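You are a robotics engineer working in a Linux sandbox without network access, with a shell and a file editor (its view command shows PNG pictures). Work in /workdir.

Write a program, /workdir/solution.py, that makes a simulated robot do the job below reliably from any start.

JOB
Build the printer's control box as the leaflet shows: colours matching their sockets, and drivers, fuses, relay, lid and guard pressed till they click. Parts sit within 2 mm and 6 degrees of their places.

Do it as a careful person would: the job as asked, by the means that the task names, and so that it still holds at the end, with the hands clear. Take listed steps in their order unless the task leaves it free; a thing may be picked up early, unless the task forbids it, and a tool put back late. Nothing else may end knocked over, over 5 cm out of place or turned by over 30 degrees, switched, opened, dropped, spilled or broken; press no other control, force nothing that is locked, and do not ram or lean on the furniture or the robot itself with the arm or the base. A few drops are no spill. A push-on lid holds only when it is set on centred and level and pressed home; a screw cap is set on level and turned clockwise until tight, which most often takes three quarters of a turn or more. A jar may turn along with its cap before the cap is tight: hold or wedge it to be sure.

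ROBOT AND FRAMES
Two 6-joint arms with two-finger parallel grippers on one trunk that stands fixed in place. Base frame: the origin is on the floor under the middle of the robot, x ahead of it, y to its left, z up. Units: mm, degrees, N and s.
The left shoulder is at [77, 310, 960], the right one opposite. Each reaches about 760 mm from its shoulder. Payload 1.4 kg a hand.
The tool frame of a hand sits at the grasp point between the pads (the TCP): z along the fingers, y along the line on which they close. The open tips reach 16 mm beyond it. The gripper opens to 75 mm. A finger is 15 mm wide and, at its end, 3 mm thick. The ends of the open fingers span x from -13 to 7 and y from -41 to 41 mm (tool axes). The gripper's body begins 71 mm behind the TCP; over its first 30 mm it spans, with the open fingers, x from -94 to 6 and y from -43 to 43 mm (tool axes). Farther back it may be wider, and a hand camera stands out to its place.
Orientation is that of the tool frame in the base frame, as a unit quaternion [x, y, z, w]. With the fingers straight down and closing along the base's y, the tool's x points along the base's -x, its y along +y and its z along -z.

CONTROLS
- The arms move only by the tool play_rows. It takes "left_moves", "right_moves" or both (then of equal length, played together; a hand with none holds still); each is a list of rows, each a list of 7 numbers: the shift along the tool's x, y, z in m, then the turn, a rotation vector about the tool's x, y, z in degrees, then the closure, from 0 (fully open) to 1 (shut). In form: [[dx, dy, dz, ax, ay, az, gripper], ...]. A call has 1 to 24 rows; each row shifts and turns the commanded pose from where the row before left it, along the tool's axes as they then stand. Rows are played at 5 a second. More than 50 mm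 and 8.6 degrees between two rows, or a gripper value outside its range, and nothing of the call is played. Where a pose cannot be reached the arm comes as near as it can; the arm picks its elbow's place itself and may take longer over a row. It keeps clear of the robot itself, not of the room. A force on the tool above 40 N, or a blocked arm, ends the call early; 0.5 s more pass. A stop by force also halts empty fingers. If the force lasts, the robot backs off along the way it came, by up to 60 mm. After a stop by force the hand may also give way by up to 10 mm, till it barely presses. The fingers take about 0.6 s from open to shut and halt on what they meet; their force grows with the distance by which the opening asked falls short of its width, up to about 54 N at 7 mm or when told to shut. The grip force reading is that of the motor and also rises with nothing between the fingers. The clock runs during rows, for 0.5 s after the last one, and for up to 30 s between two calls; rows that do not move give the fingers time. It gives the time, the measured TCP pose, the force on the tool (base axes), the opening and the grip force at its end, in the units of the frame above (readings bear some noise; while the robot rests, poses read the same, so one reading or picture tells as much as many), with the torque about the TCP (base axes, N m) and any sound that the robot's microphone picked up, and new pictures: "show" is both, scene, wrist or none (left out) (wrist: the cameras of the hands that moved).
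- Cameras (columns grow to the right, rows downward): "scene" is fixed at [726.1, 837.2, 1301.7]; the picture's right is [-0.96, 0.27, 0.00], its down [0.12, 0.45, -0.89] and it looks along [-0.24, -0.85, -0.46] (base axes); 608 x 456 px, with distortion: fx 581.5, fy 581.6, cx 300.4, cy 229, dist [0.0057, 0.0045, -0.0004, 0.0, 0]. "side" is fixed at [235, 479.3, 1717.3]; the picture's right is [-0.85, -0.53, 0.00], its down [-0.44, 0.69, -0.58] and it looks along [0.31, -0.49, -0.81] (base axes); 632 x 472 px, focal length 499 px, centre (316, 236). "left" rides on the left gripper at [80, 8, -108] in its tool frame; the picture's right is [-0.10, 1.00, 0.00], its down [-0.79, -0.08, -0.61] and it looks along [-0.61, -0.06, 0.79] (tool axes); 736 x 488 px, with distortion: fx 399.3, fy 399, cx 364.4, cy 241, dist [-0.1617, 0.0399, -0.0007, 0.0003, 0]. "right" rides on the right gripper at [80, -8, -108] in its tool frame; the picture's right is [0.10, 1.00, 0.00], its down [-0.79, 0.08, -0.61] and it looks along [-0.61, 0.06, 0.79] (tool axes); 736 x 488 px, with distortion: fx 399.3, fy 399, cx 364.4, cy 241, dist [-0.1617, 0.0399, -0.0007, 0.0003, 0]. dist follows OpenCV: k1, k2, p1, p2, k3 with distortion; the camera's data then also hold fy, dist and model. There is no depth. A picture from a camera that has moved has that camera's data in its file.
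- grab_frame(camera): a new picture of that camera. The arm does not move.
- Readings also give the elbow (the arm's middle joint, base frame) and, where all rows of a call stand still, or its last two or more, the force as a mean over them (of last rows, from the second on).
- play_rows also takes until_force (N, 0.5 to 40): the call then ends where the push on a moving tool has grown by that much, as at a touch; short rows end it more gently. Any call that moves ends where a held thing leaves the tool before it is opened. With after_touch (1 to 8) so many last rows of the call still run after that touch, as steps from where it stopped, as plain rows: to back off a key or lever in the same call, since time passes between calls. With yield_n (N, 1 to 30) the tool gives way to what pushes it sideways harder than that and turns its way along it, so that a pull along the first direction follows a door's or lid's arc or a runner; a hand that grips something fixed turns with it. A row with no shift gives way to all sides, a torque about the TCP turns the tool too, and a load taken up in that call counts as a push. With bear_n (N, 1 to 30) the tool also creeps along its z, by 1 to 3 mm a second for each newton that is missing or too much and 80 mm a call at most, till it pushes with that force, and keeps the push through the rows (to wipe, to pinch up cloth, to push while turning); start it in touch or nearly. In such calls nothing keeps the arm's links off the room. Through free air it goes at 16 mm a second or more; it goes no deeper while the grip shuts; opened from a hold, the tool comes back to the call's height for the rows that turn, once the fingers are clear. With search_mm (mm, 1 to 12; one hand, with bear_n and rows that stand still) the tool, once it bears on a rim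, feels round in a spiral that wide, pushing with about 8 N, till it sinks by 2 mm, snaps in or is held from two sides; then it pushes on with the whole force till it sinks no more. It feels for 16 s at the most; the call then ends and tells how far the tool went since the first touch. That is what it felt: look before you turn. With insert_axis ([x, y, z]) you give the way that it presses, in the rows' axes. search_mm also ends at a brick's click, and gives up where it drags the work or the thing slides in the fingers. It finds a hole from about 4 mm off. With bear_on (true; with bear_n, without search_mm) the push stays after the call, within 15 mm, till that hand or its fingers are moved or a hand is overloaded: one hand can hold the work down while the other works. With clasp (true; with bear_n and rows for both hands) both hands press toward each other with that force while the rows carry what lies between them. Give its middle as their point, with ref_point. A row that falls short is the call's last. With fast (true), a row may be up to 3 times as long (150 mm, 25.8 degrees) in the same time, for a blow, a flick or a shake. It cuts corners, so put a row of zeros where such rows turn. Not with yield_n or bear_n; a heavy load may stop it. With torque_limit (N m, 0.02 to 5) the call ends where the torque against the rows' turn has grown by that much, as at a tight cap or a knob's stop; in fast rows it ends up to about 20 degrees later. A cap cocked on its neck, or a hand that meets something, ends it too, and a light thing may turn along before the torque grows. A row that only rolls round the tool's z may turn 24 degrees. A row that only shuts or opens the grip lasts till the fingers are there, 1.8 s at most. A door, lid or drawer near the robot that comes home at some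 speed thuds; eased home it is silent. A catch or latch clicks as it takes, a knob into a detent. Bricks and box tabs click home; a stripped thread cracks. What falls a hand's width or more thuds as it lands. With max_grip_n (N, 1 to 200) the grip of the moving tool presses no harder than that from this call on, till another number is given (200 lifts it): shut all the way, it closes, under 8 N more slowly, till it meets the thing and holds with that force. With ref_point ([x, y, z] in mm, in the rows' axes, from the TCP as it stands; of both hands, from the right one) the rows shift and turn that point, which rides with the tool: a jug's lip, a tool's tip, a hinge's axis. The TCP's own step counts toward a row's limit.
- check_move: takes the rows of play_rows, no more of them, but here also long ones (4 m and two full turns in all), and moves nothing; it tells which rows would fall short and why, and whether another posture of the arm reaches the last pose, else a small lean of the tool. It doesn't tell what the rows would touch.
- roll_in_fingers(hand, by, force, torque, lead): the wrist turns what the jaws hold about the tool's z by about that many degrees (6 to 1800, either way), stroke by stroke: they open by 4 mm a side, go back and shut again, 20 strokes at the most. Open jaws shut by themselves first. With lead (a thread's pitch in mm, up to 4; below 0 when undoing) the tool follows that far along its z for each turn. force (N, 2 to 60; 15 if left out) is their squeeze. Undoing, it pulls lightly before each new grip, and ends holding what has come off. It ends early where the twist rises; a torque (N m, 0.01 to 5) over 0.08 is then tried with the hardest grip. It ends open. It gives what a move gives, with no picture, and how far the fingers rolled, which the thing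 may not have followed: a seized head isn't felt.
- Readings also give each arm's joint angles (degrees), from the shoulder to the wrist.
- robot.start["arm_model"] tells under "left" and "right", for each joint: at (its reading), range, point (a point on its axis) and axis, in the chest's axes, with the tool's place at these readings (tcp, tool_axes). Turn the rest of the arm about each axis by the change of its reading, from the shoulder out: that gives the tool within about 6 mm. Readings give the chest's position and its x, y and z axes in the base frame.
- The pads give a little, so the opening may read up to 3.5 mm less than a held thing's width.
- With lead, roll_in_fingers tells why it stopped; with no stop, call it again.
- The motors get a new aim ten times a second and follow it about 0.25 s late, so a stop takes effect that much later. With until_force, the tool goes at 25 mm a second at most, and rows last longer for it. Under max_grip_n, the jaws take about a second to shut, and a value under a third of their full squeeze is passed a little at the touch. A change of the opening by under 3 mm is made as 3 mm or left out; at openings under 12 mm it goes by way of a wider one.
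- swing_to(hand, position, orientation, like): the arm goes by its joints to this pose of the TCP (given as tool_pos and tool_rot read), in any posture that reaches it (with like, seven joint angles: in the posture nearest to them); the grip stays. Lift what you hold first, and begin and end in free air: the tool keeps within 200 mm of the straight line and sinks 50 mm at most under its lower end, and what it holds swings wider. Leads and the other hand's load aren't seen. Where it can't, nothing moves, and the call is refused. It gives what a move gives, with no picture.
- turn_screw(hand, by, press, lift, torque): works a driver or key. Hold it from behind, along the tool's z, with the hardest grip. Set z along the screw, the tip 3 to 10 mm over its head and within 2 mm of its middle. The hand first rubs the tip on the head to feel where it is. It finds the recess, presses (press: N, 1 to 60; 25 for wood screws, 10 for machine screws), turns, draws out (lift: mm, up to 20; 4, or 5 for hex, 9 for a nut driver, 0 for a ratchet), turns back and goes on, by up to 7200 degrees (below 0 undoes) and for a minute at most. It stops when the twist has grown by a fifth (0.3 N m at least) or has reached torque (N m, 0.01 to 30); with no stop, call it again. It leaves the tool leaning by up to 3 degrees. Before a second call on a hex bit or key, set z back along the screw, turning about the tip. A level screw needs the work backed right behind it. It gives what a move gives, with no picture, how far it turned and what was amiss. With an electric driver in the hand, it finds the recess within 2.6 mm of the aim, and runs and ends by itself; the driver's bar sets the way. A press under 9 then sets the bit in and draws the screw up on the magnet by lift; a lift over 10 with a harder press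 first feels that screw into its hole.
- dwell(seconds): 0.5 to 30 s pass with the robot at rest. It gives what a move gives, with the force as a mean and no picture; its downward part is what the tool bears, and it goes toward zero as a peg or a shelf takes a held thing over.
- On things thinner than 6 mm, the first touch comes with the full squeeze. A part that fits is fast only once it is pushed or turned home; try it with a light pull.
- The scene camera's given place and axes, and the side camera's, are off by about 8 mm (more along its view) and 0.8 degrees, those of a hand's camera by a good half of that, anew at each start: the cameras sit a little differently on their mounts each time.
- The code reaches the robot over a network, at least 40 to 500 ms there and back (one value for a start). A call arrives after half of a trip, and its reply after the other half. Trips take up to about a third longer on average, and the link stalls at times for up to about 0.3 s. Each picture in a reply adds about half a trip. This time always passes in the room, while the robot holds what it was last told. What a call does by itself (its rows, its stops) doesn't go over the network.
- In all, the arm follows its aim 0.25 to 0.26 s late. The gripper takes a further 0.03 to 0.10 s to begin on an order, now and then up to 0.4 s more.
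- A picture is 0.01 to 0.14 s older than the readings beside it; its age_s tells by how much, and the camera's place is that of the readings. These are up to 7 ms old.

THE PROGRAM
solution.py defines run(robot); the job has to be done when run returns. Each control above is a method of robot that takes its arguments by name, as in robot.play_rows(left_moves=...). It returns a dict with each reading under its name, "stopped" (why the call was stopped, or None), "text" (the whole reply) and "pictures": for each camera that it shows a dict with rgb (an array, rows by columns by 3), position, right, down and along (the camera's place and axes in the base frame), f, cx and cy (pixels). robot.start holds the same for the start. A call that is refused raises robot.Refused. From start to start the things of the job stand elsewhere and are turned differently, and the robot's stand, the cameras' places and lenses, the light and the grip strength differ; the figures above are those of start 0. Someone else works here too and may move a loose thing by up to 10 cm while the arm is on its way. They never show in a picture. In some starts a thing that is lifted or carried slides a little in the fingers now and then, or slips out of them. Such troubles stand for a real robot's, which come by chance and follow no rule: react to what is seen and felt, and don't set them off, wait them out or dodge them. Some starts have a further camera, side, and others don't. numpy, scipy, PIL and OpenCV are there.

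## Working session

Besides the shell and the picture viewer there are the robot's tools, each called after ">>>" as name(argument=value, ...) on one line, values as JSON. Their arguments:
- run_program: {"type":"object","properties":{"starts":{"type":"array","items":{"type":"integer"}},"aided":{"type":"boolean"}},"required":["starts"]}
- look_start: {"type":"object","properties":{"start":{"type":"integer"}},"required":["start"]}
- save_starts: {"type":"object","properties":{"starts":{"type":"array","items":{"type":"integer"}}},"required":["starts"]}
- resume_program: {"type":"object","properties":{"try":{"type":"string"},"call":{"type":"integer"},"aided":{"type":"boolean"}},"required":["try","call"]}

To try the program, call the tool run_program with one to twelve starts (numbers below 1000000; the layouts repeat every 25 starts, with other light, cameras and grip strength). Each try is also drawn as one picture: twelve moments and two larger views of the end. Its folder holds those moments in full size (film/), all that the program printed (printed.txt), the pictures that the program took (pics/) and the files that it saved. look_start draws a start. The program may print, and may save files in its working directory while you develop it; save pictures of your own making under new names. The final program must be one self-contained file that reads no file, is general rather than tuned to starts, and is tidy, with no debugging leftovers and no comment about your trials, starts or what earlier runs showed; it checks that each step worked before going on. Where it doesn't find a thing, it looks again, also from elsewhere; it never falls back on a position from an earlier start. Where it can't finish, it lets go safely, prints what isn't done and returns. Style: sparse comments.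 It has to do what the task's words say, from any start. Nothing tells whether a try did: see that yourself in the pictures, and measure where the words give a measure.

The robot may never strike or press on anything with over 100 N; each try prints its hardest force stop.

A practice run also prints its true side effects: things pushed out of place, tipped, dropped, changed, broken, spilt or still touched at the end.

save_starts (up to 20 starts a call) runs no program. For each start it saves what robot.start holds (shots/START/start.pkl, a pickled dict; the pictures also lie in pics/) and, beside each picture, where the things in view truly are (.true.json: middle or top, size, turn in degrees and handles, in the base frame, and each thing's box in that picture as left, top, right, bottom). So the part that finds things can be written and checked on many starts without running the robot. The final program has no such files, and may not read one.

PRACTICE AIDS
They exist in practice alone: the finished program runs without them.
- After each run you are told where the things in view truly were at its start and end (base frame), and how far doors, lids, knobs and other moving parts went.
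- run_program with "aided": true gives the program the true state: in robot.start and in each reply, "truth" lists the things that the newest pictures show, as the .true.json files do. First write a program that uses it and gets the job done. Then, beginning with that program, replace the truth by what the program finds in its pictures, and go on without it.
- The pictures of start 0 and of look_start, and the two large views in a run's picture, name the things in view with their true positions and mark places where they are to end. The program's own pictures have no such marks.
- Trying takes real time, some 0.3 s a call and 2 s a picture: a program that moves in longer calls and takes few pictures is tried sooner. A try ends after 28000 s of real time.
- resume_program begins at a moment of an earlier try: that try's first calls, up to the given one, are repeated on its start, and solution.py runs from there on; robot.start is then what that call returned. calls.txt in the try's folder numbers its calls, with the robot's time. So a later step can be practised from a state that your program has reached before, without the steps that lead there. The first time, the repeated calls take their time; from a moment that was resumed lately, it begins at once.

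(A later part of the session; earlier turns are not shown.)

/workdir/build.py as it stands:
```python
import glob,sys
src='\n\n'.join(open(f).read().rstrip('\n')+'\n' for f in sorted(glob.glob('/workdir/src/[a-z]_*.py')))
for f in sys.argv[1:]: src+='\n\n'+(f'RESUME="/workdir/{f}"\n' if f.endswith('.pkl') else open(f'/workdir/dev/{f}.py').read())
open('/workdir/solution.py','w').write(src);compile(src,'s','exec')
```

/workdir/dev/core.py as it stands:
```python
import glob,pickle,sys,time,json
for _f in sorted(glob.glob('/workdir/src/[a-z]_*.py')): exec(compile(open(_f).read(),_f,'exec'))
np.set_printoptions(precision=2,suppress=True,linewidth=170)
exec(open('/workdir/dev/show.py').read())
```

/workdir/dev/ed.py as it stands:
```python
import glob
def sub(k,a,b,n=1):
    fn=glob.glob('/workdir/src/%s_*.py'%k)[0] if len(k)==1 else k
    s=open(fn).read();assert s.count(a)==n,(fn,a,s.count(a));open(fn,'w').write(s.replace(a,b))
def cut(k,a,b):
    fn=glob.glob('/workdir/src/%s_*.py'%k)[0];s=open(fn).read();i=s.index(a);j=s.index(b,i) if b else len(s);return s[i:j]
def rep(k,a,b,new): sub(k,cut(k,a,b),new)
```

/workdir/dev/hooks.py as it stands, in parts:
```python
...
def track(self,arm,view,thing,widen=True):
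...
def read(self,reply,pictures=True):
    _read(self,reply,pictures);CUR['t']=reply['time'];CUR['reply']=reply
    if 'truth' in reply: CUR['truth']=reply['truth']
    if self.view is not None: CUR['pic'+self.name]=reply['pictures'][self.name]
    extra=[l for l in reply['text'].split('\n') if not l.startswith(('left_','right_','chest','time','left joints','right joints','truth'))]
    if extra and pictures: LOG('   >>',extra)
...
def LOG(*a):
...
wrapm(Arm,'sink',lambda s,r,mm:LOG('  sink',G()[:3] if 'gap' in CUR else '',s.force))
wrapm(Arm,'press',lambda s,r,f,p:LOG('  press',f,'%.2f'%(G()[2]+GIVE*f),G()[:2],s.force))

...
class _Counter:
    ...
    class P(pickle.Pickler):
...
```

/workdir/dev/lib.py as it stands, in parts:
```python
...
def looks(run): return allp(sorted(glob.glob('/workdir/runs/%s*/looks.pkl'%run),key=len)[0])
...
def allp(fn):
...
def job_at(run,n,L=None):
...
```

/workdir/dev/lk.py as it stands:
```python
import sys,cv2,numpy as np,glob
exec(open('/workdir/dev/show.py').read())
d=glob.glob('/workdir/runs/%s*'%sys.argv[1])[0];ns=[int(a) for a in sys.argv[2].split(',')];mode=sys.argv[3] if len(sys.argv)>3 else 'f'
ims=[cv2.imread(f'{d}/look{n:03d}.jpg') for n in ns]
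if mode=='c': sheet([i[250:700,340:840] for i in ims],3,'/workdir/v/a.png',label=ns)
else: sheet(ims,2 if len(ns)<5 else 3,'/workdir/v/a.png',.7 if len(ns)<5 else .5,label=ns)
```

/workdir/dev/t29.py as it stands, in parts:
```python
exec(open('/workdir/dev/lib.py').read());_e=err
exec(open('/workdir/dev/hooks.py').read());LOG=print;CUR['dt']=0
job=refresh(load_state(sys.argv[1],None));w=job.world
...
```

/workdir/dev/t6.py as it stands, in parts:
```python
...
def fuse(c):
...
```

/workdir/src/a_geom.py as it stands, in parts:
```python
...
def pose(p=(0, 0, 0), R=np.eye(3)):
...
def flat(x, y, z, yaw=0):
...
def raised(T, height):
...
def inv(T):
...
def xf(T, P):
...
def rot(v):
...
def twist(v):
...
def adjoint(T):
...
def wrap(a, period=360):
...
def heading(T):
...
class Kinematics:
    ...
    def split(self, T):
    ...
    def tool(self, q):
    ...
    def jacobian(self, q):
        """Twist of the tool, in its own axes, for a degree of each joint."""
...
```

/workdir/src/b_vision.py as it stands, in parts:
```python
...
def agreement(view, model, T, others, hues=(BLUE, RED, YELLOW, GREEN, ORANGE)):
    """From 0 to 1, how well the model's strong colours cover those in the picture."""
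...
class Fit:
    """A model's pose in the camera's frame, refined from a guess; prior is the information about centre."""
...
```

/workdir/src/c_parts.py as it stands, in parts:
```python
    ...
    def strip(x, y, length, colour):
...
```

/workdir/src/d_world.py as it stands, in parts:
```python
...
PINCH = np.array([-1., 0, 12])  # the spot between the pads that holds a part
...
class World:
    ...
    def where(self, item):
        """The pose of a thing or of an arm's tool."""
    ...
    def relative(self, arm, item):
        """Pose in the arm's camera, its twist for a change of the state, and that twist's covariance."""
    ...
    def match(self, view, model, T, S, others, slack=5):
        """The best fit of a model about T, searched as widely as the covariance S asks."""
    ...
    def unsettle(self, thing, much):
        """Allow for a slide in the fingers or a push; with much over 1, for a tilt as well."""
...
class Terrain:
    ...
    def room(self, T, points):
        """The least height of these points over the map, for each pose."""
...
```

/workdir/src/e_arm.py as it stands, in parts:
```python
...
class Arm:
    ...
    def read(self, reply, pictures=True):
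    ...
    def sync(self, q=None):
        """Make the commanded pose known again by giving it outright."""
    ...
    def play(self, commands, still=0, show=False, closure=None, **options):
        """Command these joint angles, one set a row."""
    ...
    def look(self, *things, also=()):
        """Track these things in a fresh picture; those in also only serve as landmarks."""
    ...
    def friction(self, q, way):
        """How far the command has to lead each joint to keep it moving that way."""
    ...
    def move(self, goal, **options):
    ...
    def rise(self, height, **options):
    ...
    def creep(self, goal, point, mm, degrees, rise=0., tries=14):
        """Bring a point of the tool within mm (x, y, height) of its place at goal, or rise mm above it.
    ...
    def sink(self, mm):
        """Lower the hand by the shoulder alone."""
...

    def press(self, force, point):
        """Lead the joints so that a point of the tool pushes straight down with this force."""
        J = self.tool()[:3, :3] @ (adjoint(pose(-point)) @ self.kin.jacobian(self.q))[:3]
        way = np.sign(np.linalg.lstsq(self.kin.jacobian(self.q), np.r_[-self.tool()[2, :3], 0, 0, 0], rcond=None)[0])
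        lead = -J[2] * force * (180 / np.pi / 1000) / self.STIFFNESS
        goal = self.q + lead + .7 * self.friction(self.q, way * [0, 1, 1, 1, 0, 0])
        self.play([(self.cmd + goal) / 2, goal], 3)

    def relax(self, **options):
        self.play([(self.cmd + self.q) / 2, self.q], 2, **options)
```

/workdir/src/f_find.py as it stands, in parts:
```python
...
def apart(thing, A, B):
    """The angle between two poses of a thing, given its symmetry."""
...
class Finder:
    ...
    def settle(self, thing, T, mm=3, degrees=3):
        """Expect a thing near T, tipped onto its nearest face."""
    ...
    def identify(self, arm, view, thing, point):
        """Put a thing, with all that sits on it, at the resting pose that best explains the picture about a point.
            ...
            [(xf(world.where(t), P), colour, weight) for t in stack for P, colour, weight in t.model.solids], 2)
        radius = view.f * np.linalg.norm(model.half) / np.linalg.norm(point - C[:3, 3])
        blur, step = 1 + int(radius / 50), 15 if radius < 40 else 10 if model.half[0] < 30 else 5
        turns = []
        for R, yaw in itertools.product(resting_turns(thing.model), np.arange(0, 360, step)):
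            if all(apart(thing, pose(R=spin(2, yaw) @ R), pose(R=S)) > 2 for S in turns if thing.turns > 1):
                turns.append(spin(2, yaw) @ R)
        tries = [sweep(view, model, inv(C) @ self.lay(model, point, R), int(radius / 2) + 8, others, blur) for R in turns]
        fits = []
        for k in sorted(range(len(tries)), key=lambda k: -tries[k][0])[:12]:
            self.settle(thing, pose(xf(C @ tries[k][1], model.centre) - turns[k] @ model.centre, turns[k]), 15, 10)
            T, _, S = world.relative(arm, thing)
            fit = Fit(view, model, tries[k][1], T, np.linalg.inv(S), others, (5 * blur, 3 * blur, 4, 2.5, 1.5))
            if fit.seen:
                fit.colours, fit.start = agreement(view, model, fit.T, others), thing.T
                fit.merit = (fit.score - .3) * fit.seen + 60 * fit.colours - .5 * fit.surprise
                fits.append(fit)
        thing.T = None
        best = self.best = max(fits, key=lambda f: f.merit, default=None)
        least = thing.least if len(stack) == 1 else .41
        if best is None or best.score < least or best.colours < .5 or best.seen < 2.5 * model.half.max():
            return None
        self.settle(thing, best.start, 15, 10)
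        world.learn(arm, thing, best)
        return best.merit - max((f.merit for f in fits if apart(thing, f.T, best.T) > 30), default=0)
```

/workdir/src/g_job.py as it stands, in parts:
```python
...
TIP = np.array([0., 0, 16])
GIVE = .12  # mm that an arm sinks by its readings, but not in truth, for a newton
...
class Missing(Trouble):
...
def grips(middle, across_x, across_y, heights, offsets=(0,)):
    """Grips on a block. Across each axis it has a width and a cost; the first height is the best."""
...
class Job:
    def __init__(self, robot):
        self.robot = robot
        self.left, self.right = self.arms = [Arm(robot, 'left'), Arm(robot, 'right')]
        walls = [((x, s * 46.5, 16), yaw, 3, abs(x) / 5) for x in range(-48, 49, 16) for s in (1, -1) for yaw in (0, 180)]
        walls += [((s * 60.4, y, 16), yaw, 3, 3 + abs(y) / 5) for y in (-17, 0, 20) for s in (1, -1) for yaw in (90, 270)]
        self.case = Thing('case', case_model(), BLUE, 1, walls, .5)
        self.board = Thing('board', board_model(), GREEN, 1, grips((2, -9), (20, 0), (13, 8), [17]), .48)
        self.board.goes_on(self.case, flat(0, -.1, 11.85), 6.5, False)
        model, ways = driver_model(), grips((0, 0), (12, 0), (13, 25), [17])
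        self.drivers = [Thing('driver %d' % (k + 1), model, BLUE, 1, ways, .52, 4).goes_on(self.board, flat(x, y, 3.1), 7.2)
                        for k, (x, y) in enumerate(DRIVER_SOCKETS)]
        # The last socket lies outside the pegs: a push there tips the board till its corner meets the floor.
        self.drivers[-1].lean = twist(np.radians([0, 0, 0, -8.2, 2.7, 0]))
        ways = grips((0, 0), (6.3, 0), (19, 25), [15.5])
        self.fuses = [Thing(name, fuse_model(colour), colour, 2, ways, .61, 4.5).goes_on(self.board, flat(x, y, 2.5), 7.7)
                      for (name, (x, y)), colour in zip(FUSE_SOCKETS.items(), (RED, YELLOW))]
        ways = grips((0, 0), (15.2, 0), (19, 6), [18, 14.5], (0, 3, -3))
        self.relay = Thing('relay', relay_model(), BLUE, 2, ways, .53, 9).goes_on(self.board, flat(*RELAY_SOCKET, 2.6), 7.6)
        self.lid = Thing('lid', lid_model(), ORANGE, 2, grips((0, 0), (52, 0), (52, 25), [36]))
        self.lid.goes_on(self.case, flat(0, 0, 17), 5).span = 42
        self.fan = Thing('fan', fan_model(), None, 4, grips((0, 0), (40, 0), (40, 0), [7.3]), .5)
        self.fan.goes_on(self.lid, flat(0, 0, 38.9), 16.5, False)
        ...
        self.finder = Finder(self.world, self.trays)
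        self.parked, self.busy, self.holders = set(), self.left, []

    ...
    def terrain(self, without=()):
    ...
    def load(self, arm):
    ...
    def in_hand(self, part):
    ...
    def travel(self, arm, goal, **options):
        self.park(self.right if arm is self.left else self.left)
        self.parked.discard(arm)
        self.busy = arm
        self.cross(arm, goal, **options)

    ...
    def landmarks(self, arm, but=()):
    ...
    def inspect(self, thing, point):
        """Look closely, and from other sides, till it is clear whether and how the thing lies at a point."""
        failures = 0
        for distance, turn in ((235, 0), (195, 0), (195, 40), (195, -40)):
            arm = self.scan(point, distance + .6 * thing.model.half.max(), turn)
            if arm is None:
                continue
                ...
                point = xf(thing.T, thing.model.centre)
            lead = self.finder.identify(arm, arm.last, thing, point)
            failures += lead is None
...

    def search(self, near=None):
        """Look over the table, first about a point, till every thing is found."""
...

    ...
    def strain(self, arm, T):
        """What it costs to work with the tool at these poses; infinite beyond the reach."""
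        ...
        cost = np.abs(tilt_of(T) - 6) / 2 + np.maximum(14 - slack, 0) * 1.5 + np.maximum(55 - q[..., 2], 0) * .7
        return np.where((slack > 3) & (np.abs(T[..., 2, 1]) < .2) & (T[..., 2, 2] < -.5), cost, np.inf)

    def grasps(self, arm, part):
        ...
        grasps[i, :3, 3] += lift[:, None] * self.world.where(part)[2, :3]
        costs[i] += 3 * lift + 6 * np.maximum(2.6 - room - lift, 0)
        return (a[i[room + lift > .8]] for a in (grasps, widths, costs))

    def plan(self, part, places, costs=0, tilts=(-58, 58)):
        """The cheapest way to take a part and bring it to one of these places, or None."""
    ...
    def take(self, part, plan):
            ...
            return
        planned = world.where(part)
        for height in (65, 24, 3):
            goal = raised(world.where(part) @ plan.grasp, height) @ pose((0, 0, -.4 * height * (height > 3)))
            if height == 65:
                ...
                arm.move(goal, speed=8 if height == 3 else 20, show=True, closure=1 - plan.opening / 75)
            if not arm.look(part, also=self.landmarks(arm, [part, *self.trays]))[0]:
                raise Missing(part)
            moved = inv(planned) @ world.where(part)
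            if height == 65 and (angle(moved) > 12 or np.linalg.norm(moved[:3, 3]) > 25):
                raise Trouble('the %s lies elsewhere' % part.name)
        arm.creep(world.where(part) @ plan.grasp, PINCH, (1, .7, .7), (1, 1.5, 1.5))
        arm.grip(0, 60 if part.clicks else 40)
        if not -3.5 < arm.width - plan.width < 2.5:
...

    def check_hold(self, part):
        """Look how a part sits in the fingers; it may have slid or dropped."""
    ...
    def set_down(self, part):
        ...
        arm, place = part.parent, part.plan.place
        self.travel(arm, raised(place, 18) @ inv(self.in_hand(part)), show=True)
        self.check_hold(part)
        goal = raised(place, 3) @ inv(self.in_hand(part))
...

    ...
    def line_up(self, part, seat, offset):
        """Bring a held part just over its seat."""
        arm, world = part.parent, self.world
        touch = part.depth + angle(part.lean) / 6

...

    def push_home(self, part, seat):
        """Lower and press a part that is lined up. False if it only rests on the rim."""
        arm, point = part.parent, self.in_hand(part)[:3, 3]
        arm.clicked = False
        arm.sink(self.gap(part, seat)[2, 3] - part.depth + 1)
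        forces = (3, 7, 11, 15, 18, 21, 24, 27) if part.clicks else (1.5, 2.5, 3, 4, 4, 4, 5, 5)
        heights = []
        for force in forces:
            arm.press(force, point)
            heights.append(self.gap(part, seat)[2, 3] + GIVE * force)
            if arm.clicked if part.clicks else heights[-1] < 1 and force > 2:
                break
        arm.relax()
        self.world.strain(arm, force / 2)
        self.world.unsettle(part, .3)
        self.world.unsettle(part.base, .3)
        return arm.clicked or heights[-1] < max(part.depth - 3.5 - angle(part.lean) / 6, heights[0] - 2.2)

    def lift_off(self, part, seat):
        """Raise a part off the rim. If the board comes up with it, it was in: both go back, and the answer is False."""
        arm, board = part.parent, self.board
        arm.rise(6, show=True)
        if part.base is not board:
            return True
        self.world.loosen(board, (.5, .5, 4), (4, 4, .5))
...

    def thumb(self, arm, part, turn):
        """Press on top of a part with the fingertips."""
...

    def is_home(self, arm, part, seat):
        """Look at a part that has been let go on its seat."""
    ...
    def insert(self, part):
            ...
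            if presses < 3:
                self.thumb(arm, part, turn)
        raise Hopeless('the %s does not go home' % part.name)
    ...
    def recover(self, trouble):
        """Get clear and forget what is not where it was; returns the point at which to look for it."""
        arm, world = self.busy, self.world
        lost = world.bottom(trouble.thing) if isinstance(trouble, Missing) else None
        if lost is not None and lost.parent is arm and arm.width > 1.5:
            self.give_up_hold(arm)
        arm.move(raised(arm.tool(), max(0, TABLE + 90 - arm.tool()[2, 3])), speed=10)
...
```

```bash
cd /workdir && cat > dev/t33.py <<'E'
exec(open('/workdir/dev/lib.py').read())
import re,os
def items(rx):
    out=[]
    for d in sorted(glob.glob('/workdir/runs/02[3-9]*')+glob.glob('/workdir/runs/0[3-9]*')):
        if not os.path.exists(d+'/looks.pkl'): continue
        n=None;seen=set()
        for l in open(d+'/log.txt'):
            if 'SEARCHED' in l: break
            m=re.search(r'look(\d+)',l)
            if m: n=int(m[1])
            m=re.search(r'ident (.*?) \[(.*?)\]',l)
            if m and re.search(rx,m[1]): out.append((d.split('/')[-1],n,m[1],np.array(m[2].split(),float),l.split(']',1)[1].strip()[:40]))
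    return out
def truth(s):
    T={}
    for f in glob.glob(f'/workdir/shots/{s%25}/pics/*.true.json'):
        d=json.load(open(f))
        for t in (d if isinstance(d,list) else d['things']): T[t['name']]=t
    return T
if __name__=='__main__':
  rng=np.random.default_rng(0);cache={};tot=[0,0,0]
  for run,n,name,p,old in items(sys.argv[1]):
    if run not in cache: cache={run:looks(run)}
    tr=min(truth(int(run.split('start')[1])).values(),key=lambda t:np.linalg.norm(np.array(t['centre'])-p)+100*(name.split()[0] not in t['name']))
    res=[];c=time.process_time()
    for k in range(int(sys.argv[2])):
        j,a,v=job_at(run,n,cache[run]);th=next(t for t in j.world.things if t.name==name);th.T=None
        r=j.finder.identify(a,v,th,p+rng.normal(0,2,3)*[1,1,0]);b=j.finder.best
        e=None if r is None else wrap(heading(th.T)-tr['yaw'],360/th.turns)
        res.append('None%.2f'%(b.score if b else 0) if r is None else '%s%.2f/%.0f'%('' if abs(e)<20 else 'BAD',b.score,r))
        tot[0 if r is None else 1 if abs(e)<20 else 2]+=1
    print(run,n,name,*res,'cpu %.1f'%((time.process_time()-c)/len(res)),flush=True)
  print('none/ok/bad',tot)
E
python dev/t33.py 'case|lid|board' 3
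```

```text
024_start0 1 board 0.71/442 0.71/481 0.71/438 cpu 2.3
024_start0 3 case 0.53/22 None0.40 0.60/36 cpu 2.3
024_start0 13 lid 0.81/219 0.81/217 0.81/219 cpu 1.5
024_start1 1 board 0.57/348 0.57/354 0.57/354 cpu 2.4
024_start1 3 case 0.65/8 0.65/10 0.66/11 cpu 2.6
024_start1 4 case 0.65/5 0.66/8 0.66/5 cpu 2.9
024_start1 16 lid 0.80/193 0.80/193 0.80/193 cpu 1.6
024_start2 1 board 0.61/395 0.61/382 0.61/392 cpu 2.4
024_start2 3 case 0.69/5 0.69/7 0.69/6 cpu 2.2
024_start2 4 case 0.62/3 0.62/3 0.62/3 cpu 2.7
024_start2 5 case 0.68/11 0.68/10 0.68/11 cpu 2.5
024_start2 19 lid 0.81/186 0.81/186 0.81/201 cpu 1.7
024_start3 1 board 0.70/369 0.70/431 0.70/407 cpu 2.2
024_start3 2 lid None0.12 None0.12 None0.12 cpu 1.6
024_start3 3 lid None0.09 None0.10 None0.11 cpu 1.8
024_start3 4 lid None0.16 None0.15 None0.17 cpu 1.4
024_start3 5 lid None0.13 None0.08 None0.12 cpu 1.6
024_start3 6 case 0.73/7 0.73/6 0.73/5 cpu 2.3
024_start3 7 case 0.67/7 0.67/6 0.67/6 cpu 2.7
024_start3 8 case 0.70/6 0.70/8 0.70/7 cpu 2.8
024_start3 9 case 0.75/9 0.75/9 0.75/8 cpu 2.8
024_start3 27 lid 0.82/234 0.82/208 0.82/206 cpu 1.5
024_start4 1 board 0.57/337 0.57/296 0.57/298 cpu 2.1
024_start4 3 case 0.75/10 0.75/8 0.75/10 cpu 2.1
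024_start4 14 lid 0.84/225 0.85/208 0.85/245 cpu 1.5
024_start6 1 board 0.74/425 0.74/425 0.74/426 cpu 2.2
024_start6 2 case 0.72/8 0.72/8 0.72/8 cpu 2.4
024_start6 3 case 0.72/6 0.72/6 0.72/8 cpu 2.8
024_start6 4 case 0.75/7 0.75/7 0.75/8 cpu 3.0
024_start6 14 lid 0.77/163 0.77/163 0.77/163 cpu 1.5
026_start0 1 board 0.71/429 0.71/430 0.71/432 cpu 2.3
026_start0 3 case 0.53/82 None0.43 None0.40 cpu 2.4
026_start0 14 lid 0.81/217 0.81/213 0.81/216 cpu 1.6
026_start2 1 board 0.61/364 0.61/394 0.61/390 cpu 2.4
026_start2 3 case 0.67/9 0.67/6 0.67/6 cpu 2.2
026_start2 4 case 0.69/8 0.69/6 0.69/6 cpu 2.9
026_start2 5 case 0.61/7 0.61/7 0.61/6 cpu 2.9
026_start2 6 case 0.65/9 0.65/9 0.65/9 cpu 2.9
026_start2 22 lid 0.80/188 0.80/196 0.80/203 cpu 1.7
026_start4 1 board 0.57/303 0.57/301 0.57/352 cpu 2.4
026_start4 3 case 0.75/10 0.75/9 0.75/9 cpu 2.5
026_start4 15 lid 0.84/225 0.84/210 0.84/224 cpu 1.6
026_start5 1 board 0.68/368 0.68/419 0.68/370 cpu 2.3
026_start5 2 case 0.73/11 0.73/10 0.73/11 cpu 2.6
026_start5 12 lid 0.80/224 0.80/222 0.80/226 cpu 1.8
026_start7 1 board 0.76/405 0.76/429 0.76/405 cpu 5.6
026_start7 2 case 0.63/5 0.62/4 0.62/5 cpu 2.4
026_start7 3 case 0.65/4 0.64/4 0.64/2 cpu 3.0
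026_start7 4 case 0.55/3 0.56/4 0.56/4 cpu 3.1
026_start7 5 case 0.60/7 0.60/6 0.60/6 cpu 3.1
026_start7 13 lid 0.76/198 0.76/198 0.76/198 cpu 1.6
026_start8 1 board 0.50/302 0.50/293 0.49/244 cpu 2.4
026_start8 2 lid 0.83/163 0.83/163 0.83/163 cpu 1.7
026_start8 3 case 0.67/5 0.67/5 0.67/6 cpu 2.6
026_start8 4 case 0.61/5 0.61/5 0.60/5 cpu 3.0
026_start8 5 case 0.65/2 0.66/6 0.66/5 cpu 3.1
026_start8 6 case 0.64/8 0.64/8 0.64/8 cpu 2.9
none/ok/bad [15, 156, 0]
```

```bash
cd /workdir && python - <<'E'
exec(open('/workdir/dev/ed.py').read())
rep('f',"        fits = []\n        for k in sorted(","        thing.T = None\n        best = self.best",'''        fits = []

        def weigh(guess, reaches=None):
            self.settle(thing, C @ guess, 15, 10)
            T, _, S = world.relative(arm, thing)
            fit = (Fit(view, model, guess, T, np.linalg.inv(S), others, reaches) if reaches
                   else world.match(view, model, T, S, others))
            if fit and fit.seen:
                fit.colours, fit.start = agreement(view, model, fit.T, others), thing.T
                fit.merit = (fit.score - .3) * fit.seen + 60 * fit.colours - .5 * fit.surprise
                fits.append(fit)
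                fits.sort(key=lambda f: -f.merit)

        for _, guess in sorted(tries, key=lambda t: -t[0])[:12]:
            weigh(guess, (5 * blur, 3 * blur, 4, 2.5, 1.5))
        if radius > 60 and fits and .3 < fits[0].score < .6 and fits[0].colours > .5:
            for fit in fits[:6]:
                weigh(fit.T)
        if fits and thing.turns == 1:
            weigh(fits[0].T @ flat(0, 0, 0, 180), (2.5, 1.5))
''')
sub('f',"best = self.best = max(fits, key=lambda f: f.merit, default=None)","best = self.best = fits[0] if fits else None")
E
python dev/t33.py 'case' 3 | grep -E "start0|start8|none"
```

```text
024_start0 3 case 0.60/6 0.60/5 0.60/6 cpu 4.9
026_start0 3 case 0.63/8 0.62/8 0.62/8 cpu 5.4
026_start8 3 case 0.67/6 0.67/5 0.67/4 cpu 2.6
026_start8 4 case 0.60/4 0.61/4 0.61/5 cpu 2.8
026_start8 5 case 0.66/5 0.66/5 0.66/5 cpu 2.8
026_start8 6 case 0.64/8 0.64/8 0.64/8 cpu 2.6
none/ok/bad [0, 87, 0]
```

```bash
cd /workdir && grep -n -A24 "HOME yellow" runs/026_start4/log.txt | cut -c1-200; grep -h "ident" runs/026*/log.txt | grep -v -E "None|case|board|lid" | awk '{for(i=1;i<=NF;i++) if($i=="lead") print $3,$(i+1)}' | sort | awk '{a[$1]=a[$1]" "$2} END{for(k in a) print k,a[k]}'
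```

```text
324: 729.6 HOME yellow fuse [-0.13 -0.28  0.22  0.09 -0.09 -0.01]
325- 729.6 PLAN relay None 2 cpu 0.0
326- 729.6 PLAN relay right w 19.0 tilt 42 -36 [  4.  66.  51.  43. 131.  66.] [  20.   36.  122.   12.  128. -100.] to [ 450. -315.  755.] yaw 120 up 0.98 cpu 0.2
327- 736.9    >> ['stops so far: 1']
328- 738.1    >> ['stops so far: 1']
329- 743.9    >> ['stops so far: 1']
330- 743.9   look092 r relay 0.79,s3 n88
331- 747.4    >> ['stops so far: 1']
332- 747.4   look093 r relay 0.80,s2 n80
333- 751.0    >> ['stops so far: 1']
334- 751.0   look094 r relay 0.82,s0 n63
335- 753.5    >> ['stops so far: 1']
336- 755.5    >> ['stops so far: 1']
337- 757.6    >> ['stops so far: 1']
338- 759.6    >> ['stops so far: 1']
339- 761.7    >> ['stops so far: 1']
340- 763.4    >> ['stops so far: 1']
341- 765.0    >> ['stops so far: 1']
342- 767.1    >> ['stops so far: 1']
343- 768.7    >> ['stops so far: 1']
344- 770.8    >> ['stops so far: 1']
345- 772.8    >> ['stops so far: 1']
346- 774.8    >> ['stops so far: 1']
347- 776.9    >> ['stops so far: 1']
348- 779.0    >> ['stops so far: 1']
guard  118 130 136 138 140 151
fan  50 57 59 60 71 80
driver  20 22 24 25 27 28 29 30 30 30 30 34 34 34 34 35 35 35 36 37 38 38 38 40
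relay  16 16 20 21 22 23 24 25 26 28 29 30 33 8
red  10 15 15 15 2 23 32 6 6
yellow  13 14 15 15 16 16 8
```

```bash
cd /workdir && sed -i "s/'right joints','truth'))\]/'right joints','truth','stops so far'))]/" dev/hooks.py && grep -v "stops so far'\]" runs/026_start4/log.txt | grep -A24 "HOME yellow" | cut -c1-200; rm -f v/a.png; python dev/lk.py 026_start4 93,94,95,96
```

```text
 729.6 HOME yellow fuse [-0.13 -0.28  0.22  0.09 -0.09 -0.01]
 729.6 PLAN relay None 2 cpu 0.0
 729.6 PLAN relay right w 19.0 tilt 42 -36 [  4.  66.  51.  43. 131.  66.] [  20.   36.  122.   12.  128. -100.] to [ 450. -315.  755.] yaw 120 up 0.98 cpu 0.2
 736.9    >> ['stops so far: 1']
 738.1    >> ['stops so far: 1']
 743.9    >> ['stops so far: 1']
 743.9   look092 r relay 0.79,s3 n88
 747.4    >> ['stops so far: 1']
 747.4   look093 r relay 0.80,s2 n80
 751.0    >> ['stops so far: 1']
 751.0   look094 r relay 0.82,s0 n63
 753.5    >> ['stops so far: 1']
 755.5    >> ['stops so far: 1']
 757.6    >> ['stops so far: 1']
 759.6    >> ['stops so far: 1']
 761.7    >> ['stops so far: 1']
 763.4    >> ['stops so far: 1']
 765.0    >> ['stops so far: 1']
 767.1    >> ['stops so far: 1']
 768.7    >> ['stops so far: 1']
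 770.8    >> ['stops so far: 1']
 772.8    >> ['stops so far: 1']
 774.8    >> ['stops so far: 1']
 776.9    >> ['stops so far: 1']
 779.0    >> ['stops so far: 1']
```

View /workdir/v/a.png

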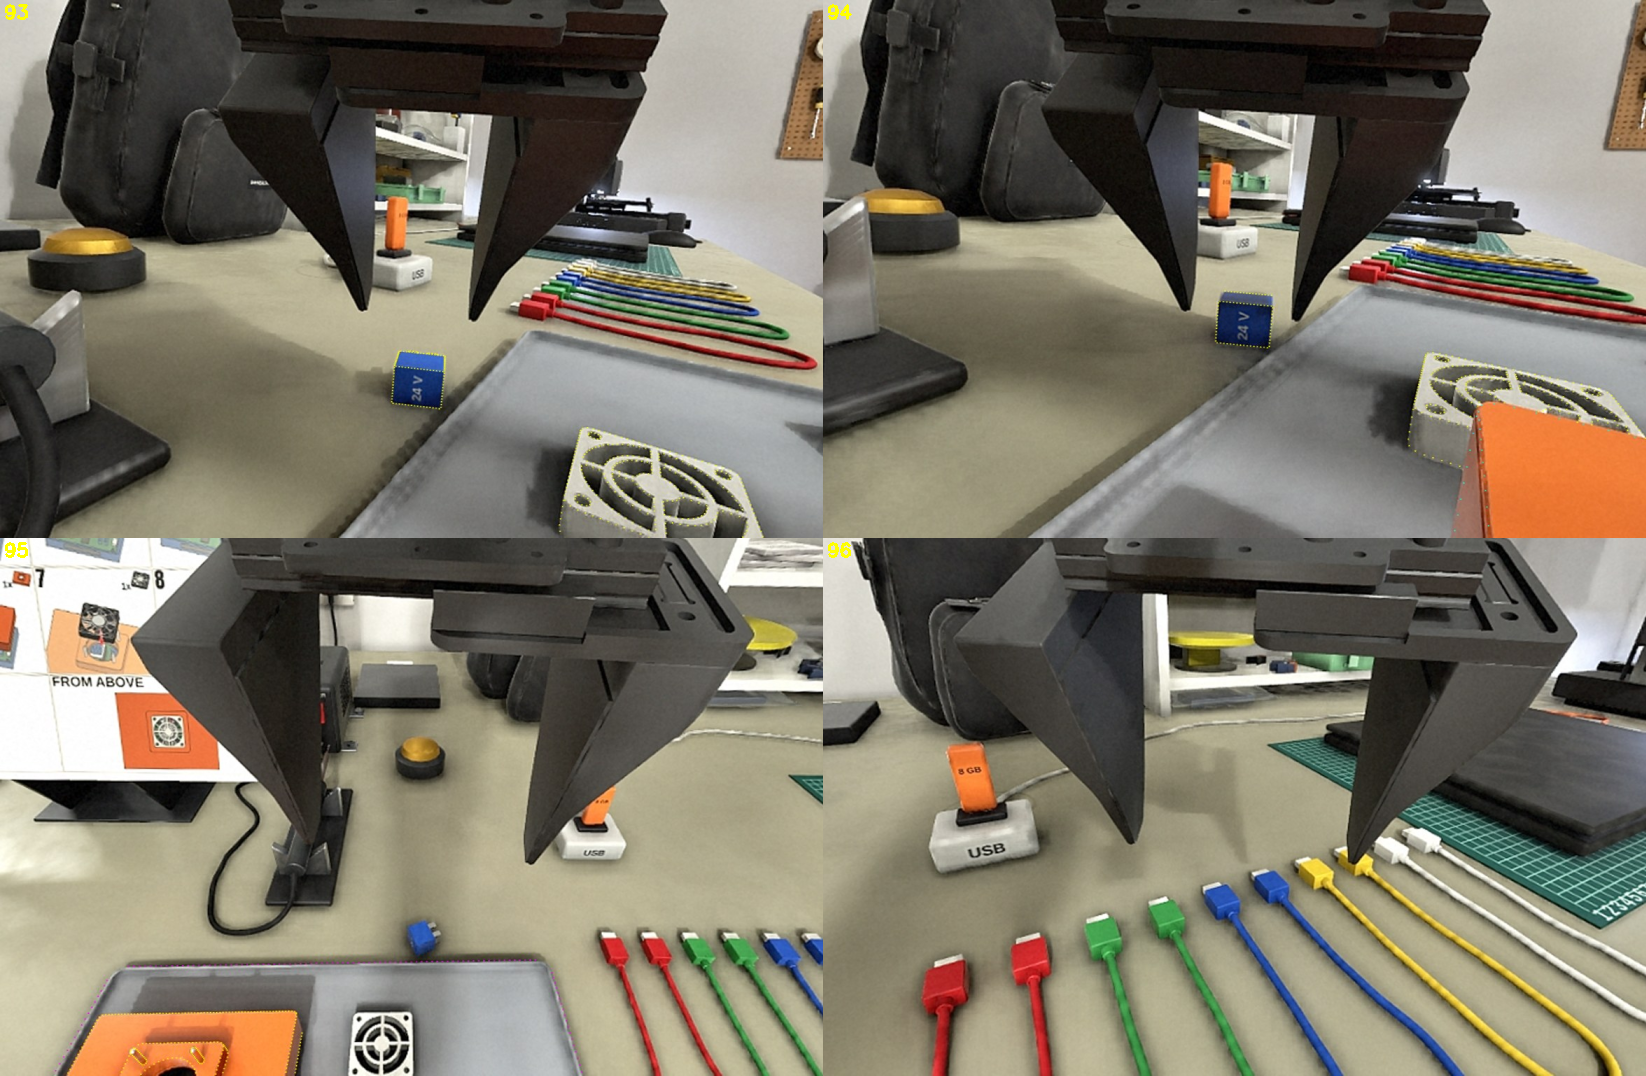

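```bash
cd /workdir && awk '$1>778 && $1<850' runs/026_start4/log.txt | grep -v "stops so" | cut -c1-180 | head -24; python - <<'E'
exec(open('/workdir/dev/lib.py').read())
for run in ('026_start4','026_start0'):
  N=allp(f'/workdir/runs/{run}/nudges.pkl')
  ends=[i for i,n in enumerate(N) if n[6]==14]
  for e in ends[:2]:
    print(run,e)
    for n in N[e-13:e+1]: print(n[0][0],n[1].round(1),n[2].round(2),n[3].round(2),n[5].round(1))
E
```

```text
 779.0   creep False 14
 782.9 TROUBLE the relay is not where it was
 791.8   look095 r 
 797.2   look096 r 
 802.5   look097 r 
 802.5   ident relay [ 618. -350.  765.] lead 26 0.65 c0.97 n116 s1 yaw -67 up [ 1.  0. -0.] cpu 2.8
 802.5 SEARCHED 16s cpu 3
 802.5 PLAN relay None 2 cpu 0.0
 802.5 PLAN relay right w 19.0 tilt 40 -36 [  3.  68.  49.  44. 129.  66.] [-22.  65.  65.  64.  59.  64.] to [ 490. -339.  755.] yaw -90 up 0.97 cpu 0.2
 811.1   look098 r relay 0.78,s2 n89
 814.7   look099 r relay 0.79,s0 n81
 818.1   look100 r relay 0.83,s1 n69
 843.5   creep False 14
 849.2   look101 r relay 0.90,s1 n62
 849.2  took relay 17.8 [-2.14  0.04  0.17 -0.06 -0.83 -0.01]
026_start4 90
r [  4.4  67.   51.   42.8 130.9  65.2] [ 0.    0.   -0.38  0.75  0.77  0.77] [ 0.12 -0.27 -1.32  0.78  0.56  0.55] [-3.5 -1.2  1.9]
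r [  4.5  66.7  49.7  43.5 131.4  65.8] [-0.37  0.    1.1   0.   -0.87  0.  ] [-0.12 -0.01  0.07 -0.14 -0.47 -0.13] [-0.3  0.1 -0.1]
r [  4.3  66.7  49.7  43.4 131.   65.7] [-0.28  0.    1.12  0.   -0.3   0.  ] [-0.26  0.08  0.02  0.13 -0.54  0.07] [-3.6 -0.3  0.4]
r [  4.1  66.8  49.7  43.5 130.4  65.7] [0.   0.   0.95 0.   0.3  0.  ] [ 0.07 -0.25 -0.31  0.14  0.33 -0.02] [-6.7 -1.3  0.4]
r [  4.2  66.5  49.4  43.7 130.7  65.7] [0.   0.36 1.06 0.   0.12 0.  ] [0.02 1.21 0.39 0.26 0.11 0.06] [-3.8 -1.1 -0.4]
r [  4.2  67.7  49.8  43.9 130.8  65.8] [ 0.   -0.51  0.    0.35  0.09  0.28] [ 0.06 -0.05 -1.48  1.02  0.09  0.26] [-1.3 -0.3  0.1]
r [  4.2  67.7  48.3  44.9 130.9  66. ] [0.   0.   0.49 0.24 0.1  0.3 ] [ 0.05  0.13 -0.24  1.28  0.08  0.52] [-4.2 -1.1  0.3]
r [  4.3  67.8  48.1  46.2 131.   66.5] [ 0.    0.    0.44 -0.68  0.1   0.15] [-0.05 -0.18  0.15 -0.37  0.14  0.01] [-5.  -1.   1.3]
r [  4.2  67.6  48.3  45.9 131.2  66.6] [ 0.    0.32  0.   -0.13 -0.11  0.  ] [ 0.03  0.69 -1.45  0.35  0.04  0.04] [-4.6 -0.4  0.3]
r [  4.3  68.3  46.8  46.2 131.2  66.6] [0.   0.   0.7  0.18 0.   0.27] [-0.07  0.14 -1.69  1.53 -0.    0.72] [-4.9 -1.7  0.8]
r [  4.2  68.5  45.1  47.7 131.2  67.3] [ 0.    0.55  0.87  0.   -0.16 -0.24] [-0.06  1.48 -3.05  1.63 -0.12 -0.09] [-5.7 -1.1  0. ]
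r [  4.1  70.   42.1  49.4 131.1  67.2] [ 0.    0.47  0.92  0.9  -0.1   0.42] [-0.03  0.77 -0.74  1.46 -0.01  0.23] [-1.7  0.5  0.6]
r [  4.1  70.7  41.3  50.8 131.1  67.5] [ 0.    0.    1.02  0.   -0.14  0.44] [-0.01 -0.22 -0.06  0.28 -0.3   0.32] [-6.6 -0.3  0.2]
r [  4.1  70.5  41.3  51.1 130.8  67.8] [0.   0.4  0.71 0.   0.16 0.19] [ 0.18  0.98 -1.59  1.11  0.26  0.33] [-5.4 -0.3  0.3]
026_start4 104
r [  3.1  68.6  46.3  46.2 128.1  64.8] [ 0.    0.    0.53  0.   -0.25  0.58] [ 0.03 -0.22 -0.5   0.52  0.01  0.35] [-4.2 -0.9  0.2]
r [  3.1  68.4  45.8  46.8 128.1  65.2] [ 0.    0.71  0.    0.35 -0.18  0.44] [-0.07  0.89 -0.6   0.72 -0.36  0.21] [-1.8 -0.4 -0.6]
r [  3.1  69.3  45.2  47.5 127.8  65.4] [0.   0.   0.18 0.   0.   0.32] [ 0.1  -0.09 -1.22  0.51  0.01  0.33] [-5.3 -1.2  0.5]
r [  3.2  69.2  44.   48.  127.8  65.7] [ 0.    0.    1.62 -0.65  0.17  0.  ] [ 0.06  0.11  1.45 -0.26  0.25  0.06] [-3.8 -0.3 -0.5]
r [  3.2  69.3  45.5  47.7 128.   65.8] [ 0.    0.    0.   -0.33  0.   -0.13] [ 0.05 -0.02 -1.13 -0.06 -0.16 -0.11] [-3.1 -0.8  0.4]
r [  3.3  69.3  44.3  47.7 127.9  65.7] [ 0.    0.    1.18 -0.26  0.3   0.14] [ 0.04 -0.11 -0.04  0.2   0.24  0.25] [-5.9  0.1 -0.2]
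r [  3.3  69.2  44.3  47.9 128.1  65.9] [0.   0.39 0.64 0.   0.15 0.  ] [-0.06  0.8   0.06  0.76  0.03  0.19] [ 0.2 -0.2  0. ]
r [  3.2  70.   44.4  48.6 128.1  66.1] [ 0.    0.   -0.28  0.    0.    0.09] [-0.11 -0.33 -1.28 -0.17 -0.15  0.14] [-3.6 -0.9  0.3]
r [  3.1  69.7  43.1  48.4 128.   66.3] [ 0.    0.45  0.66  0.45  0.   -0.14] [ 0.08  1.22  0.17  0.57  0.24 -0.29] [-0.6 -0.1  0. ]
r [  3.2  70.9  43.2  49.  128.2  66. ] [ 0.   -0.47  0.    0.2   0.    0.31] [-0.11 -0.14  0.18 -0.15 -0.    0.29] [-2.6 -0.2 -0.6]
r [  3.1  70.7  43.4  48.9 128.2  66.3] [ 0.   -0.46  0.    0.22 -0.27 -0.14] [ 0.08  0.05 -0.61  0.2  -0.04 -0.14] [-4.  -0.1  0.5]
r [  3.2  70.8  42.8  49.1 128.2  66.1] [ 0.   -0.2   0.    0.49 -0.09  0.  ] [ 0.08 -0.03 -0.51  0.5  -0.35  0.05] [-4.8 -1.1  0.2]
r [  3.3  70.8  42.3  49.6 127.8  66.2] [0.   0.   0.18 0.31 0.4  0.17] [ 0.03 -0.16  0.16 -0.21  0.63  0.05] [-4.9 -1.7  0.2]
r [  3.3  70.6  42.5  49.3 128.5  66.3] [ 0.    0.    0.35  0.27 -0.17  0.13] [ 0.04  0.19 -0.64  1.19 -0.08  0.44] [-2.3 -0.4  1.5]
026_start0 13
r [ 24.1  67.9  43.7  58.9  67.  -66.3] [ 0.    0.8   0.   -1.47 -0.65 -0.48] [-0.03  0.17 -0.48  0.19 -0.17  0.07] [ 0.7 -0.3  3. ]
r [ 24.   68.   43.2  59.1  66.8 -66.2] [ 0.    0.86  0.   -1.29 -0.51 -0.61] [-0.04  0.11 -0.19  0.18  0.02  0.02] [-5.5 -1.8  2.8]
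r [ 24.   68.1  43.   59.3  66.9 -66.2] [ 0.    0.85  0.   -1.32 -0.57 -0.66] [ 0.04  0.   -0.28  0.1  -0.1  -0.24] [-6.5 -2.2  0.3]
r [ 24.   68.2  42.7  59.4  66.8 -66.5] [ 0.    0.98  0.   -1.2  -0.44 -0.45] [-0.06 -0.03  0.17 -0.79 -0.35 -0.48] [-0.2  0.6  3.9]
r [ 24.   68.1  42.9  58.6  66.4 -66.9] [ 0.    0.93  0.   -0.54 -0.16  0.  ] [-0.08  0.12 -0.2   0.13 -0.13  0.  ] [-2.5 -1.1  3.1]
r [ 23.9  68.2  42.7  58.8  66.3 -66.9] [ 0.    0.91  0.   -0.52 -0.09  0.  ] [-0.02 -0.03  0.06 -0.02 -0.   -0.02] [-2.5 -1.2  4. ]
r [ 23.9  68.2  42.8  58.7  66.3 -67. ] [ 0.    0.68  0.44 -0.83 -0.09 -0.13] [-0.13 -0.15  0.39 -0.34 -0.67  0.04] [-3.7 -2.3  4.1]
r [ 23.7  68.1  43.1  58.4  65.6 -66.9] [ 0.    0.66  0.43 -0.78  0.45 -0.17] [ 0.    0.18 -0.37  0.31  0.04 -0.03] [-3.5 -2.   3.6]
r [ 23.7  68.2  42.8  58.7  65.7 -66.9] [ 0.    0.66  0.43 -0.8   0.41 -0.2 ] [-0.02  0.1  -0.2   0.18 -0.03 -0.37] [ 1.2 -1.4  5. ]
r [ 23.7  68.3  42.6  58.9  65.6 -67.3] [ 0.    0.65  0.43 -0.8   0.41  0.  ] [-0.01 -0.07  0.14 -0.11  0.01  0.17] [-3.9 -1.6  3. ]
r [ 23.7  68.3  42.7  58.8  65.6 -67.1] [ 0.    0.66  0.43 -0.83  0.41  0.  ] [ 0.02  0.   -0.01  0.03 -0.01 -0.15] [-0.6 -1.3  4.9]
r [ 23.7  68.3  42.7  58.8  65.6 -67.3] [ 0.    0.66  0.42 -0.82  0.43  0.  ] [ 0.01  0.06 -0.11  0.05  0.    0.01] [-1.6 -1.3  4.5]
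r [ 23.7  68.3  42.6  58.9  65.6 -67.3] [ 0.    0.65  0.43 -0.8   0.43  0.  ] [ 0.   -0.04  0.08 -0.04  0.    0.  ] [-0.4 -1.6  4.7]
r [ 23.8  68.3  42.7  58.8  65.6 -67.3] [ 0.    0.66  0.42 -0.81  0.43  0.  ] [ 0.01 -0.03  0.05 -0.03  0.    0.02] [-3.7 -2.   4.2]
```

```bash
cd /workdir && python - <<'E'
exec(open('/workdir/dev/ed.py').read())
# inspect: accumulate evidence
sub('g',"        failures = 0\n        for distance","        failures = evidence = 0\n        for distance")
rep('g',"            lead = self.finder.identify(arm, arm.last, thing, point)","    def search(",'''            before, lead = thing.T, self.finder.identify(arm, arm.last, thing, point)
            if lead is None:
                failures, evidence = failures + 1, 0
            else:
                evidence = lead + evidence * (before is not None and apart(thing, before, thing.T) < 30)
            if failures == 2 or evidence > 12:
                return

''')
# sync on leaving the parking place
sub('g',"        self.parked.discard(arm)\n","        if arm in self.parked:\n            arm.sync(arm.cmd)\n        self.parked.discard(arm)\n")
# failed poses and sight line
sub('g',"        self.parked, self.busy, self.holders = set(), self.left, []","        self.parked, self.busy, self.holders, self.attempt, self.failed = set(), self.left, [], None, []")
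sub('g',"        return np.where((slack > 3)","""        for bad in self.failed:
            off = np.linalg.norm((T - bad)[..., :3, :], axis=-2)
            cost = cost + 12 * ((off[..., 3] < 20) & (off[..., :3].max(-1) < .3))
        return np.where((slack > 3)""")
sub('g',"        costs[i] += 3 * lift + 6 * np.maximum(2.6 - room - lift, 0)\n","""        hidden = self.terrain([part]).room(tools[i], np.linspace(arm.mount[:3, 3], PINCH, 24)[:-2]) < 0
        costs[i] += 3 * lift + 6 * np.maximum(2.6 - room - lift, 0) + 40 * hidden
""")
sub('g',"        planned = world.where(part)\n","        planned = world.where(part)\n        self.attempt = planned @ plan.grasp\n")
sub('g',"""            if not arm.look(part, also=self.landmarks(arm, [part, *self.trays]))[0]:
                raise Missing(part)
""","""            seen = arm.look(part, also=self.landmarks(arm, [part, *self.trays]))[0]
            if not (seen or seen is None and height < 65):
                raise Missing(part)
""")
sub('g',"""        arm.creep(world.where(part) @ plan.grasp, PINCH, (1, .7, .7), (1, 1.5, 1.5))
""","""        goal = world.where(part) @ plan.grasp
        arm.creep(goal, PINCH, (1, .7, .7), (1, 1.5, 1.5))
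        if np.linalg.norm(xf(goal, PINCH) - xf(arm.tool(), PINCH)) > 3.5:
            raise Missing(part)
""")
sub('g',"""        self.travel(arm, raised(place, 18) @ inv(self.in_hand(part)), show=True)
""","""        self.attempt = place @ inv(self.in_hand(part))
        self.travel(arm, raised(self.attempt, 18), show=True)
""")
sub('g',"""        arm, world = self.busy, self.world
        lost =""","""        arm, world = self.busy, self.world
        if self.attempt is not None:
            self.failed.append(self.attempt)
        lost =""")
sub('g',"""        arm, world = part.parent, self.world
        seats = part.seat""","""        arm, world, self.attempt = part.parent, self.world, None
        seats = part.seat""")
sub('g',"self.drivers[-1].lean = twist(np.radians([0, 0, 0, -8.2, 2.7, 0]))","self.drivers[-1].lean = pose((.2, .8, 0), rot(np.radians([-8.2, 2.7, 0])))")
rep('g',"    def push_home(","    def lift_off(",'''    def push_home(self, part, seat):
        """Lower and press a part that is lined up. False if it only rests on the rim."""
        arm, world, point = part.parent, self.world, self.in_hand(part)[:3, 3]
        arm.clicked = False
        arm.sink(self.gap(part, seat)[2, 3] - part.depth + 1)
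        heights = []
        for force in (3, 7, 11, 15, 18, 21, 24, 27) if part.clicks else (1.5, 2.5, 3, 4, 4, 4, 5, 5):
            pressing = arm.press(force, point, -(world.where(part.base) @ seat @ part.lean)[:3, 2])
            heights.append(self.gap(part, seat)[2, 3] + GIVE * force)
            if not pressing or (arm.clicked if part.clicks else heights[-1] < 1 and force > 2):
                break
        arm.relax()
        world.strain(arm, force / 2)
        world.unsettle(part, .3)
        world.unsettle(part.base, .3)
        if arm.clicked or not part.clicks:
            return arm.clicked or heights[-1] < max(part.depth - 3.5, heights[0] - 2.2)
        world.unsettle(part, 1)
        self.check_hold(part)
        world.track(arm, arm.last, part.base)
        feet = part.model.corners[part.model.corners[:, 2] < .5]
        return xf(self.gap(part, seat), feet)[:, 2].max() < part.depth - 2.2

''')
rep('g',"    def thumb(","    def is_home(",'''    def thumb(self, arm, part, seat, turn):
        """Press a part along its own axis with the fingertips; if it is cocked, on its higher side."""
        world, gap = self.world, self.gap(part, seat)
        higher = np.clip(35 * gap[2, :2], -part.top[:2], part.top[:2])
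        top = xf(world.where(part), (*higher, part.top[2]))
        goal = pose(top - turn @ TIP, turn)
        arm.move(raised(goal, 6), speed=10, closure=1 - part.span / 75)
        arm.creep(goal, TIP, (.8, .6, 2), (2, 2, 3), 4)
        arm.sink(xf(arm.tool(), TIP)[2] - top[2] + 1)
        for force in (4, 10, 16, 21, 25, 28) if part.clicks else (2, 4):
            if not arm.press(force, TIP, -(world.where(part.base) @ seat @ part.lean @ gap)[:3, 2]) or arm.clicked:
                break
        arm.relax()
        world.unsettle(part.base, .5)
        arm.rise(30, show=True, closure=0)

''')
sub('g',"self.thumb(arm, part, turn)","self.thumb(arm, part, seat, turn)")
rep('e',"    def press(","    def relax(",'''    def press(self, force, point, way):
        """Lead the joints so that a point of the tool pushes that way with this force. False if the arm balks."""
        J, way = self.kin.jacobian(self.q), way @ self.tool()[:3, :3]
        turns = np.sign(np.linalg.lstsq(J, np.r_[way, 0, 0, 0], rcond=None)[0]) * [0, 1, 1, 1, 0, 0]
        lead = way @ (adjoint(pose(-point)) @ J)[:3] * force * (180 / np.pi / 1000) / self.STIFFNESS
        goal = self.q + lead + .7 * self.friction(self.q, turns)
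        try:
            self.play([(self.cmd + goal) / 2, goal], 3)
        except Trouble:
            return False
        return True

''')
sub('/workdir/dev/hooks.py',"lambda s,r,f,p:LOG('  press',f,","lambda s,r,f,p,w:LOG('  press',f,")
E
grep -n "span" src/*.py | grep -v b_vision | grep -v "span, \|span =\|span //" 
```

```text
src/g_job.py:460:        arm.move(raised(goal, 6), speed=10, closure=1 - part.span / 75)
```

```bash
cd /workdir && python - <<'E'
exec(open('/workdir/dev/ed.py').read())
sub('g',"""        higher = np.clip(35 * gap[2, :2], -part.top[:2], part.top[:2])
        top = xf(world.where(part), (*higher, part.top[2]))
""","""        most = np.minimum(.45 * part.model.half[:2], 5)
        height = max(P[:, 2].max() for P, _, _ in part.model.solids if np.ptp(P[:, 1]) > 9)
        top = xf(world.where(part), (*part.grips[0][0][:2] + np.clip(35 * gap[2, :2], -most, most), height))
""")
sub('g',"        ways = grips((0, 0), (15.2, 0), (19, 6)","        for fuse in self.fuses:\n            fuse.span = 0\n        ways = grips((0, 0), (15.2, 0), (19, 6)")
E
ls runs/026_start5/state* runs/026_start8/state*; cat runs/026_start5/calls.txt | awk '$0 ~ /4(8[3-9]|9[0-3])\./' | cut -c1-120; python build.py show hooks
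```

```text
runs/026_start5/state_002_board.pkl
runs/026_start5/state_068_driver1.pkl
runs/026_start5/state_090_driver2.pkl
runs/026_start5/state_126_driver3.pkl
runs/026_start5/state_161_driver4.pkl
runs/026_start8/state_002_board.pkl
runs/026_start8/state_083_driver1.pkl
runs/026_start8/state_104_driver2.pkl
runs/026_start8/state_127_driver3.pkl
runs/026_start8/state_159_driver4.pkl
runs/026_start8/state_195_redfuse.pkl
runs/026_start8/state_223_yellowfuse.pkl
runs/026_start8/state_266_relay.pkl
192 483.7 s play_rows
193 485.1 s play_rows
194 486.3 s play_rows
195 489.4 s play_rows
196 492.9 s play_rows
```

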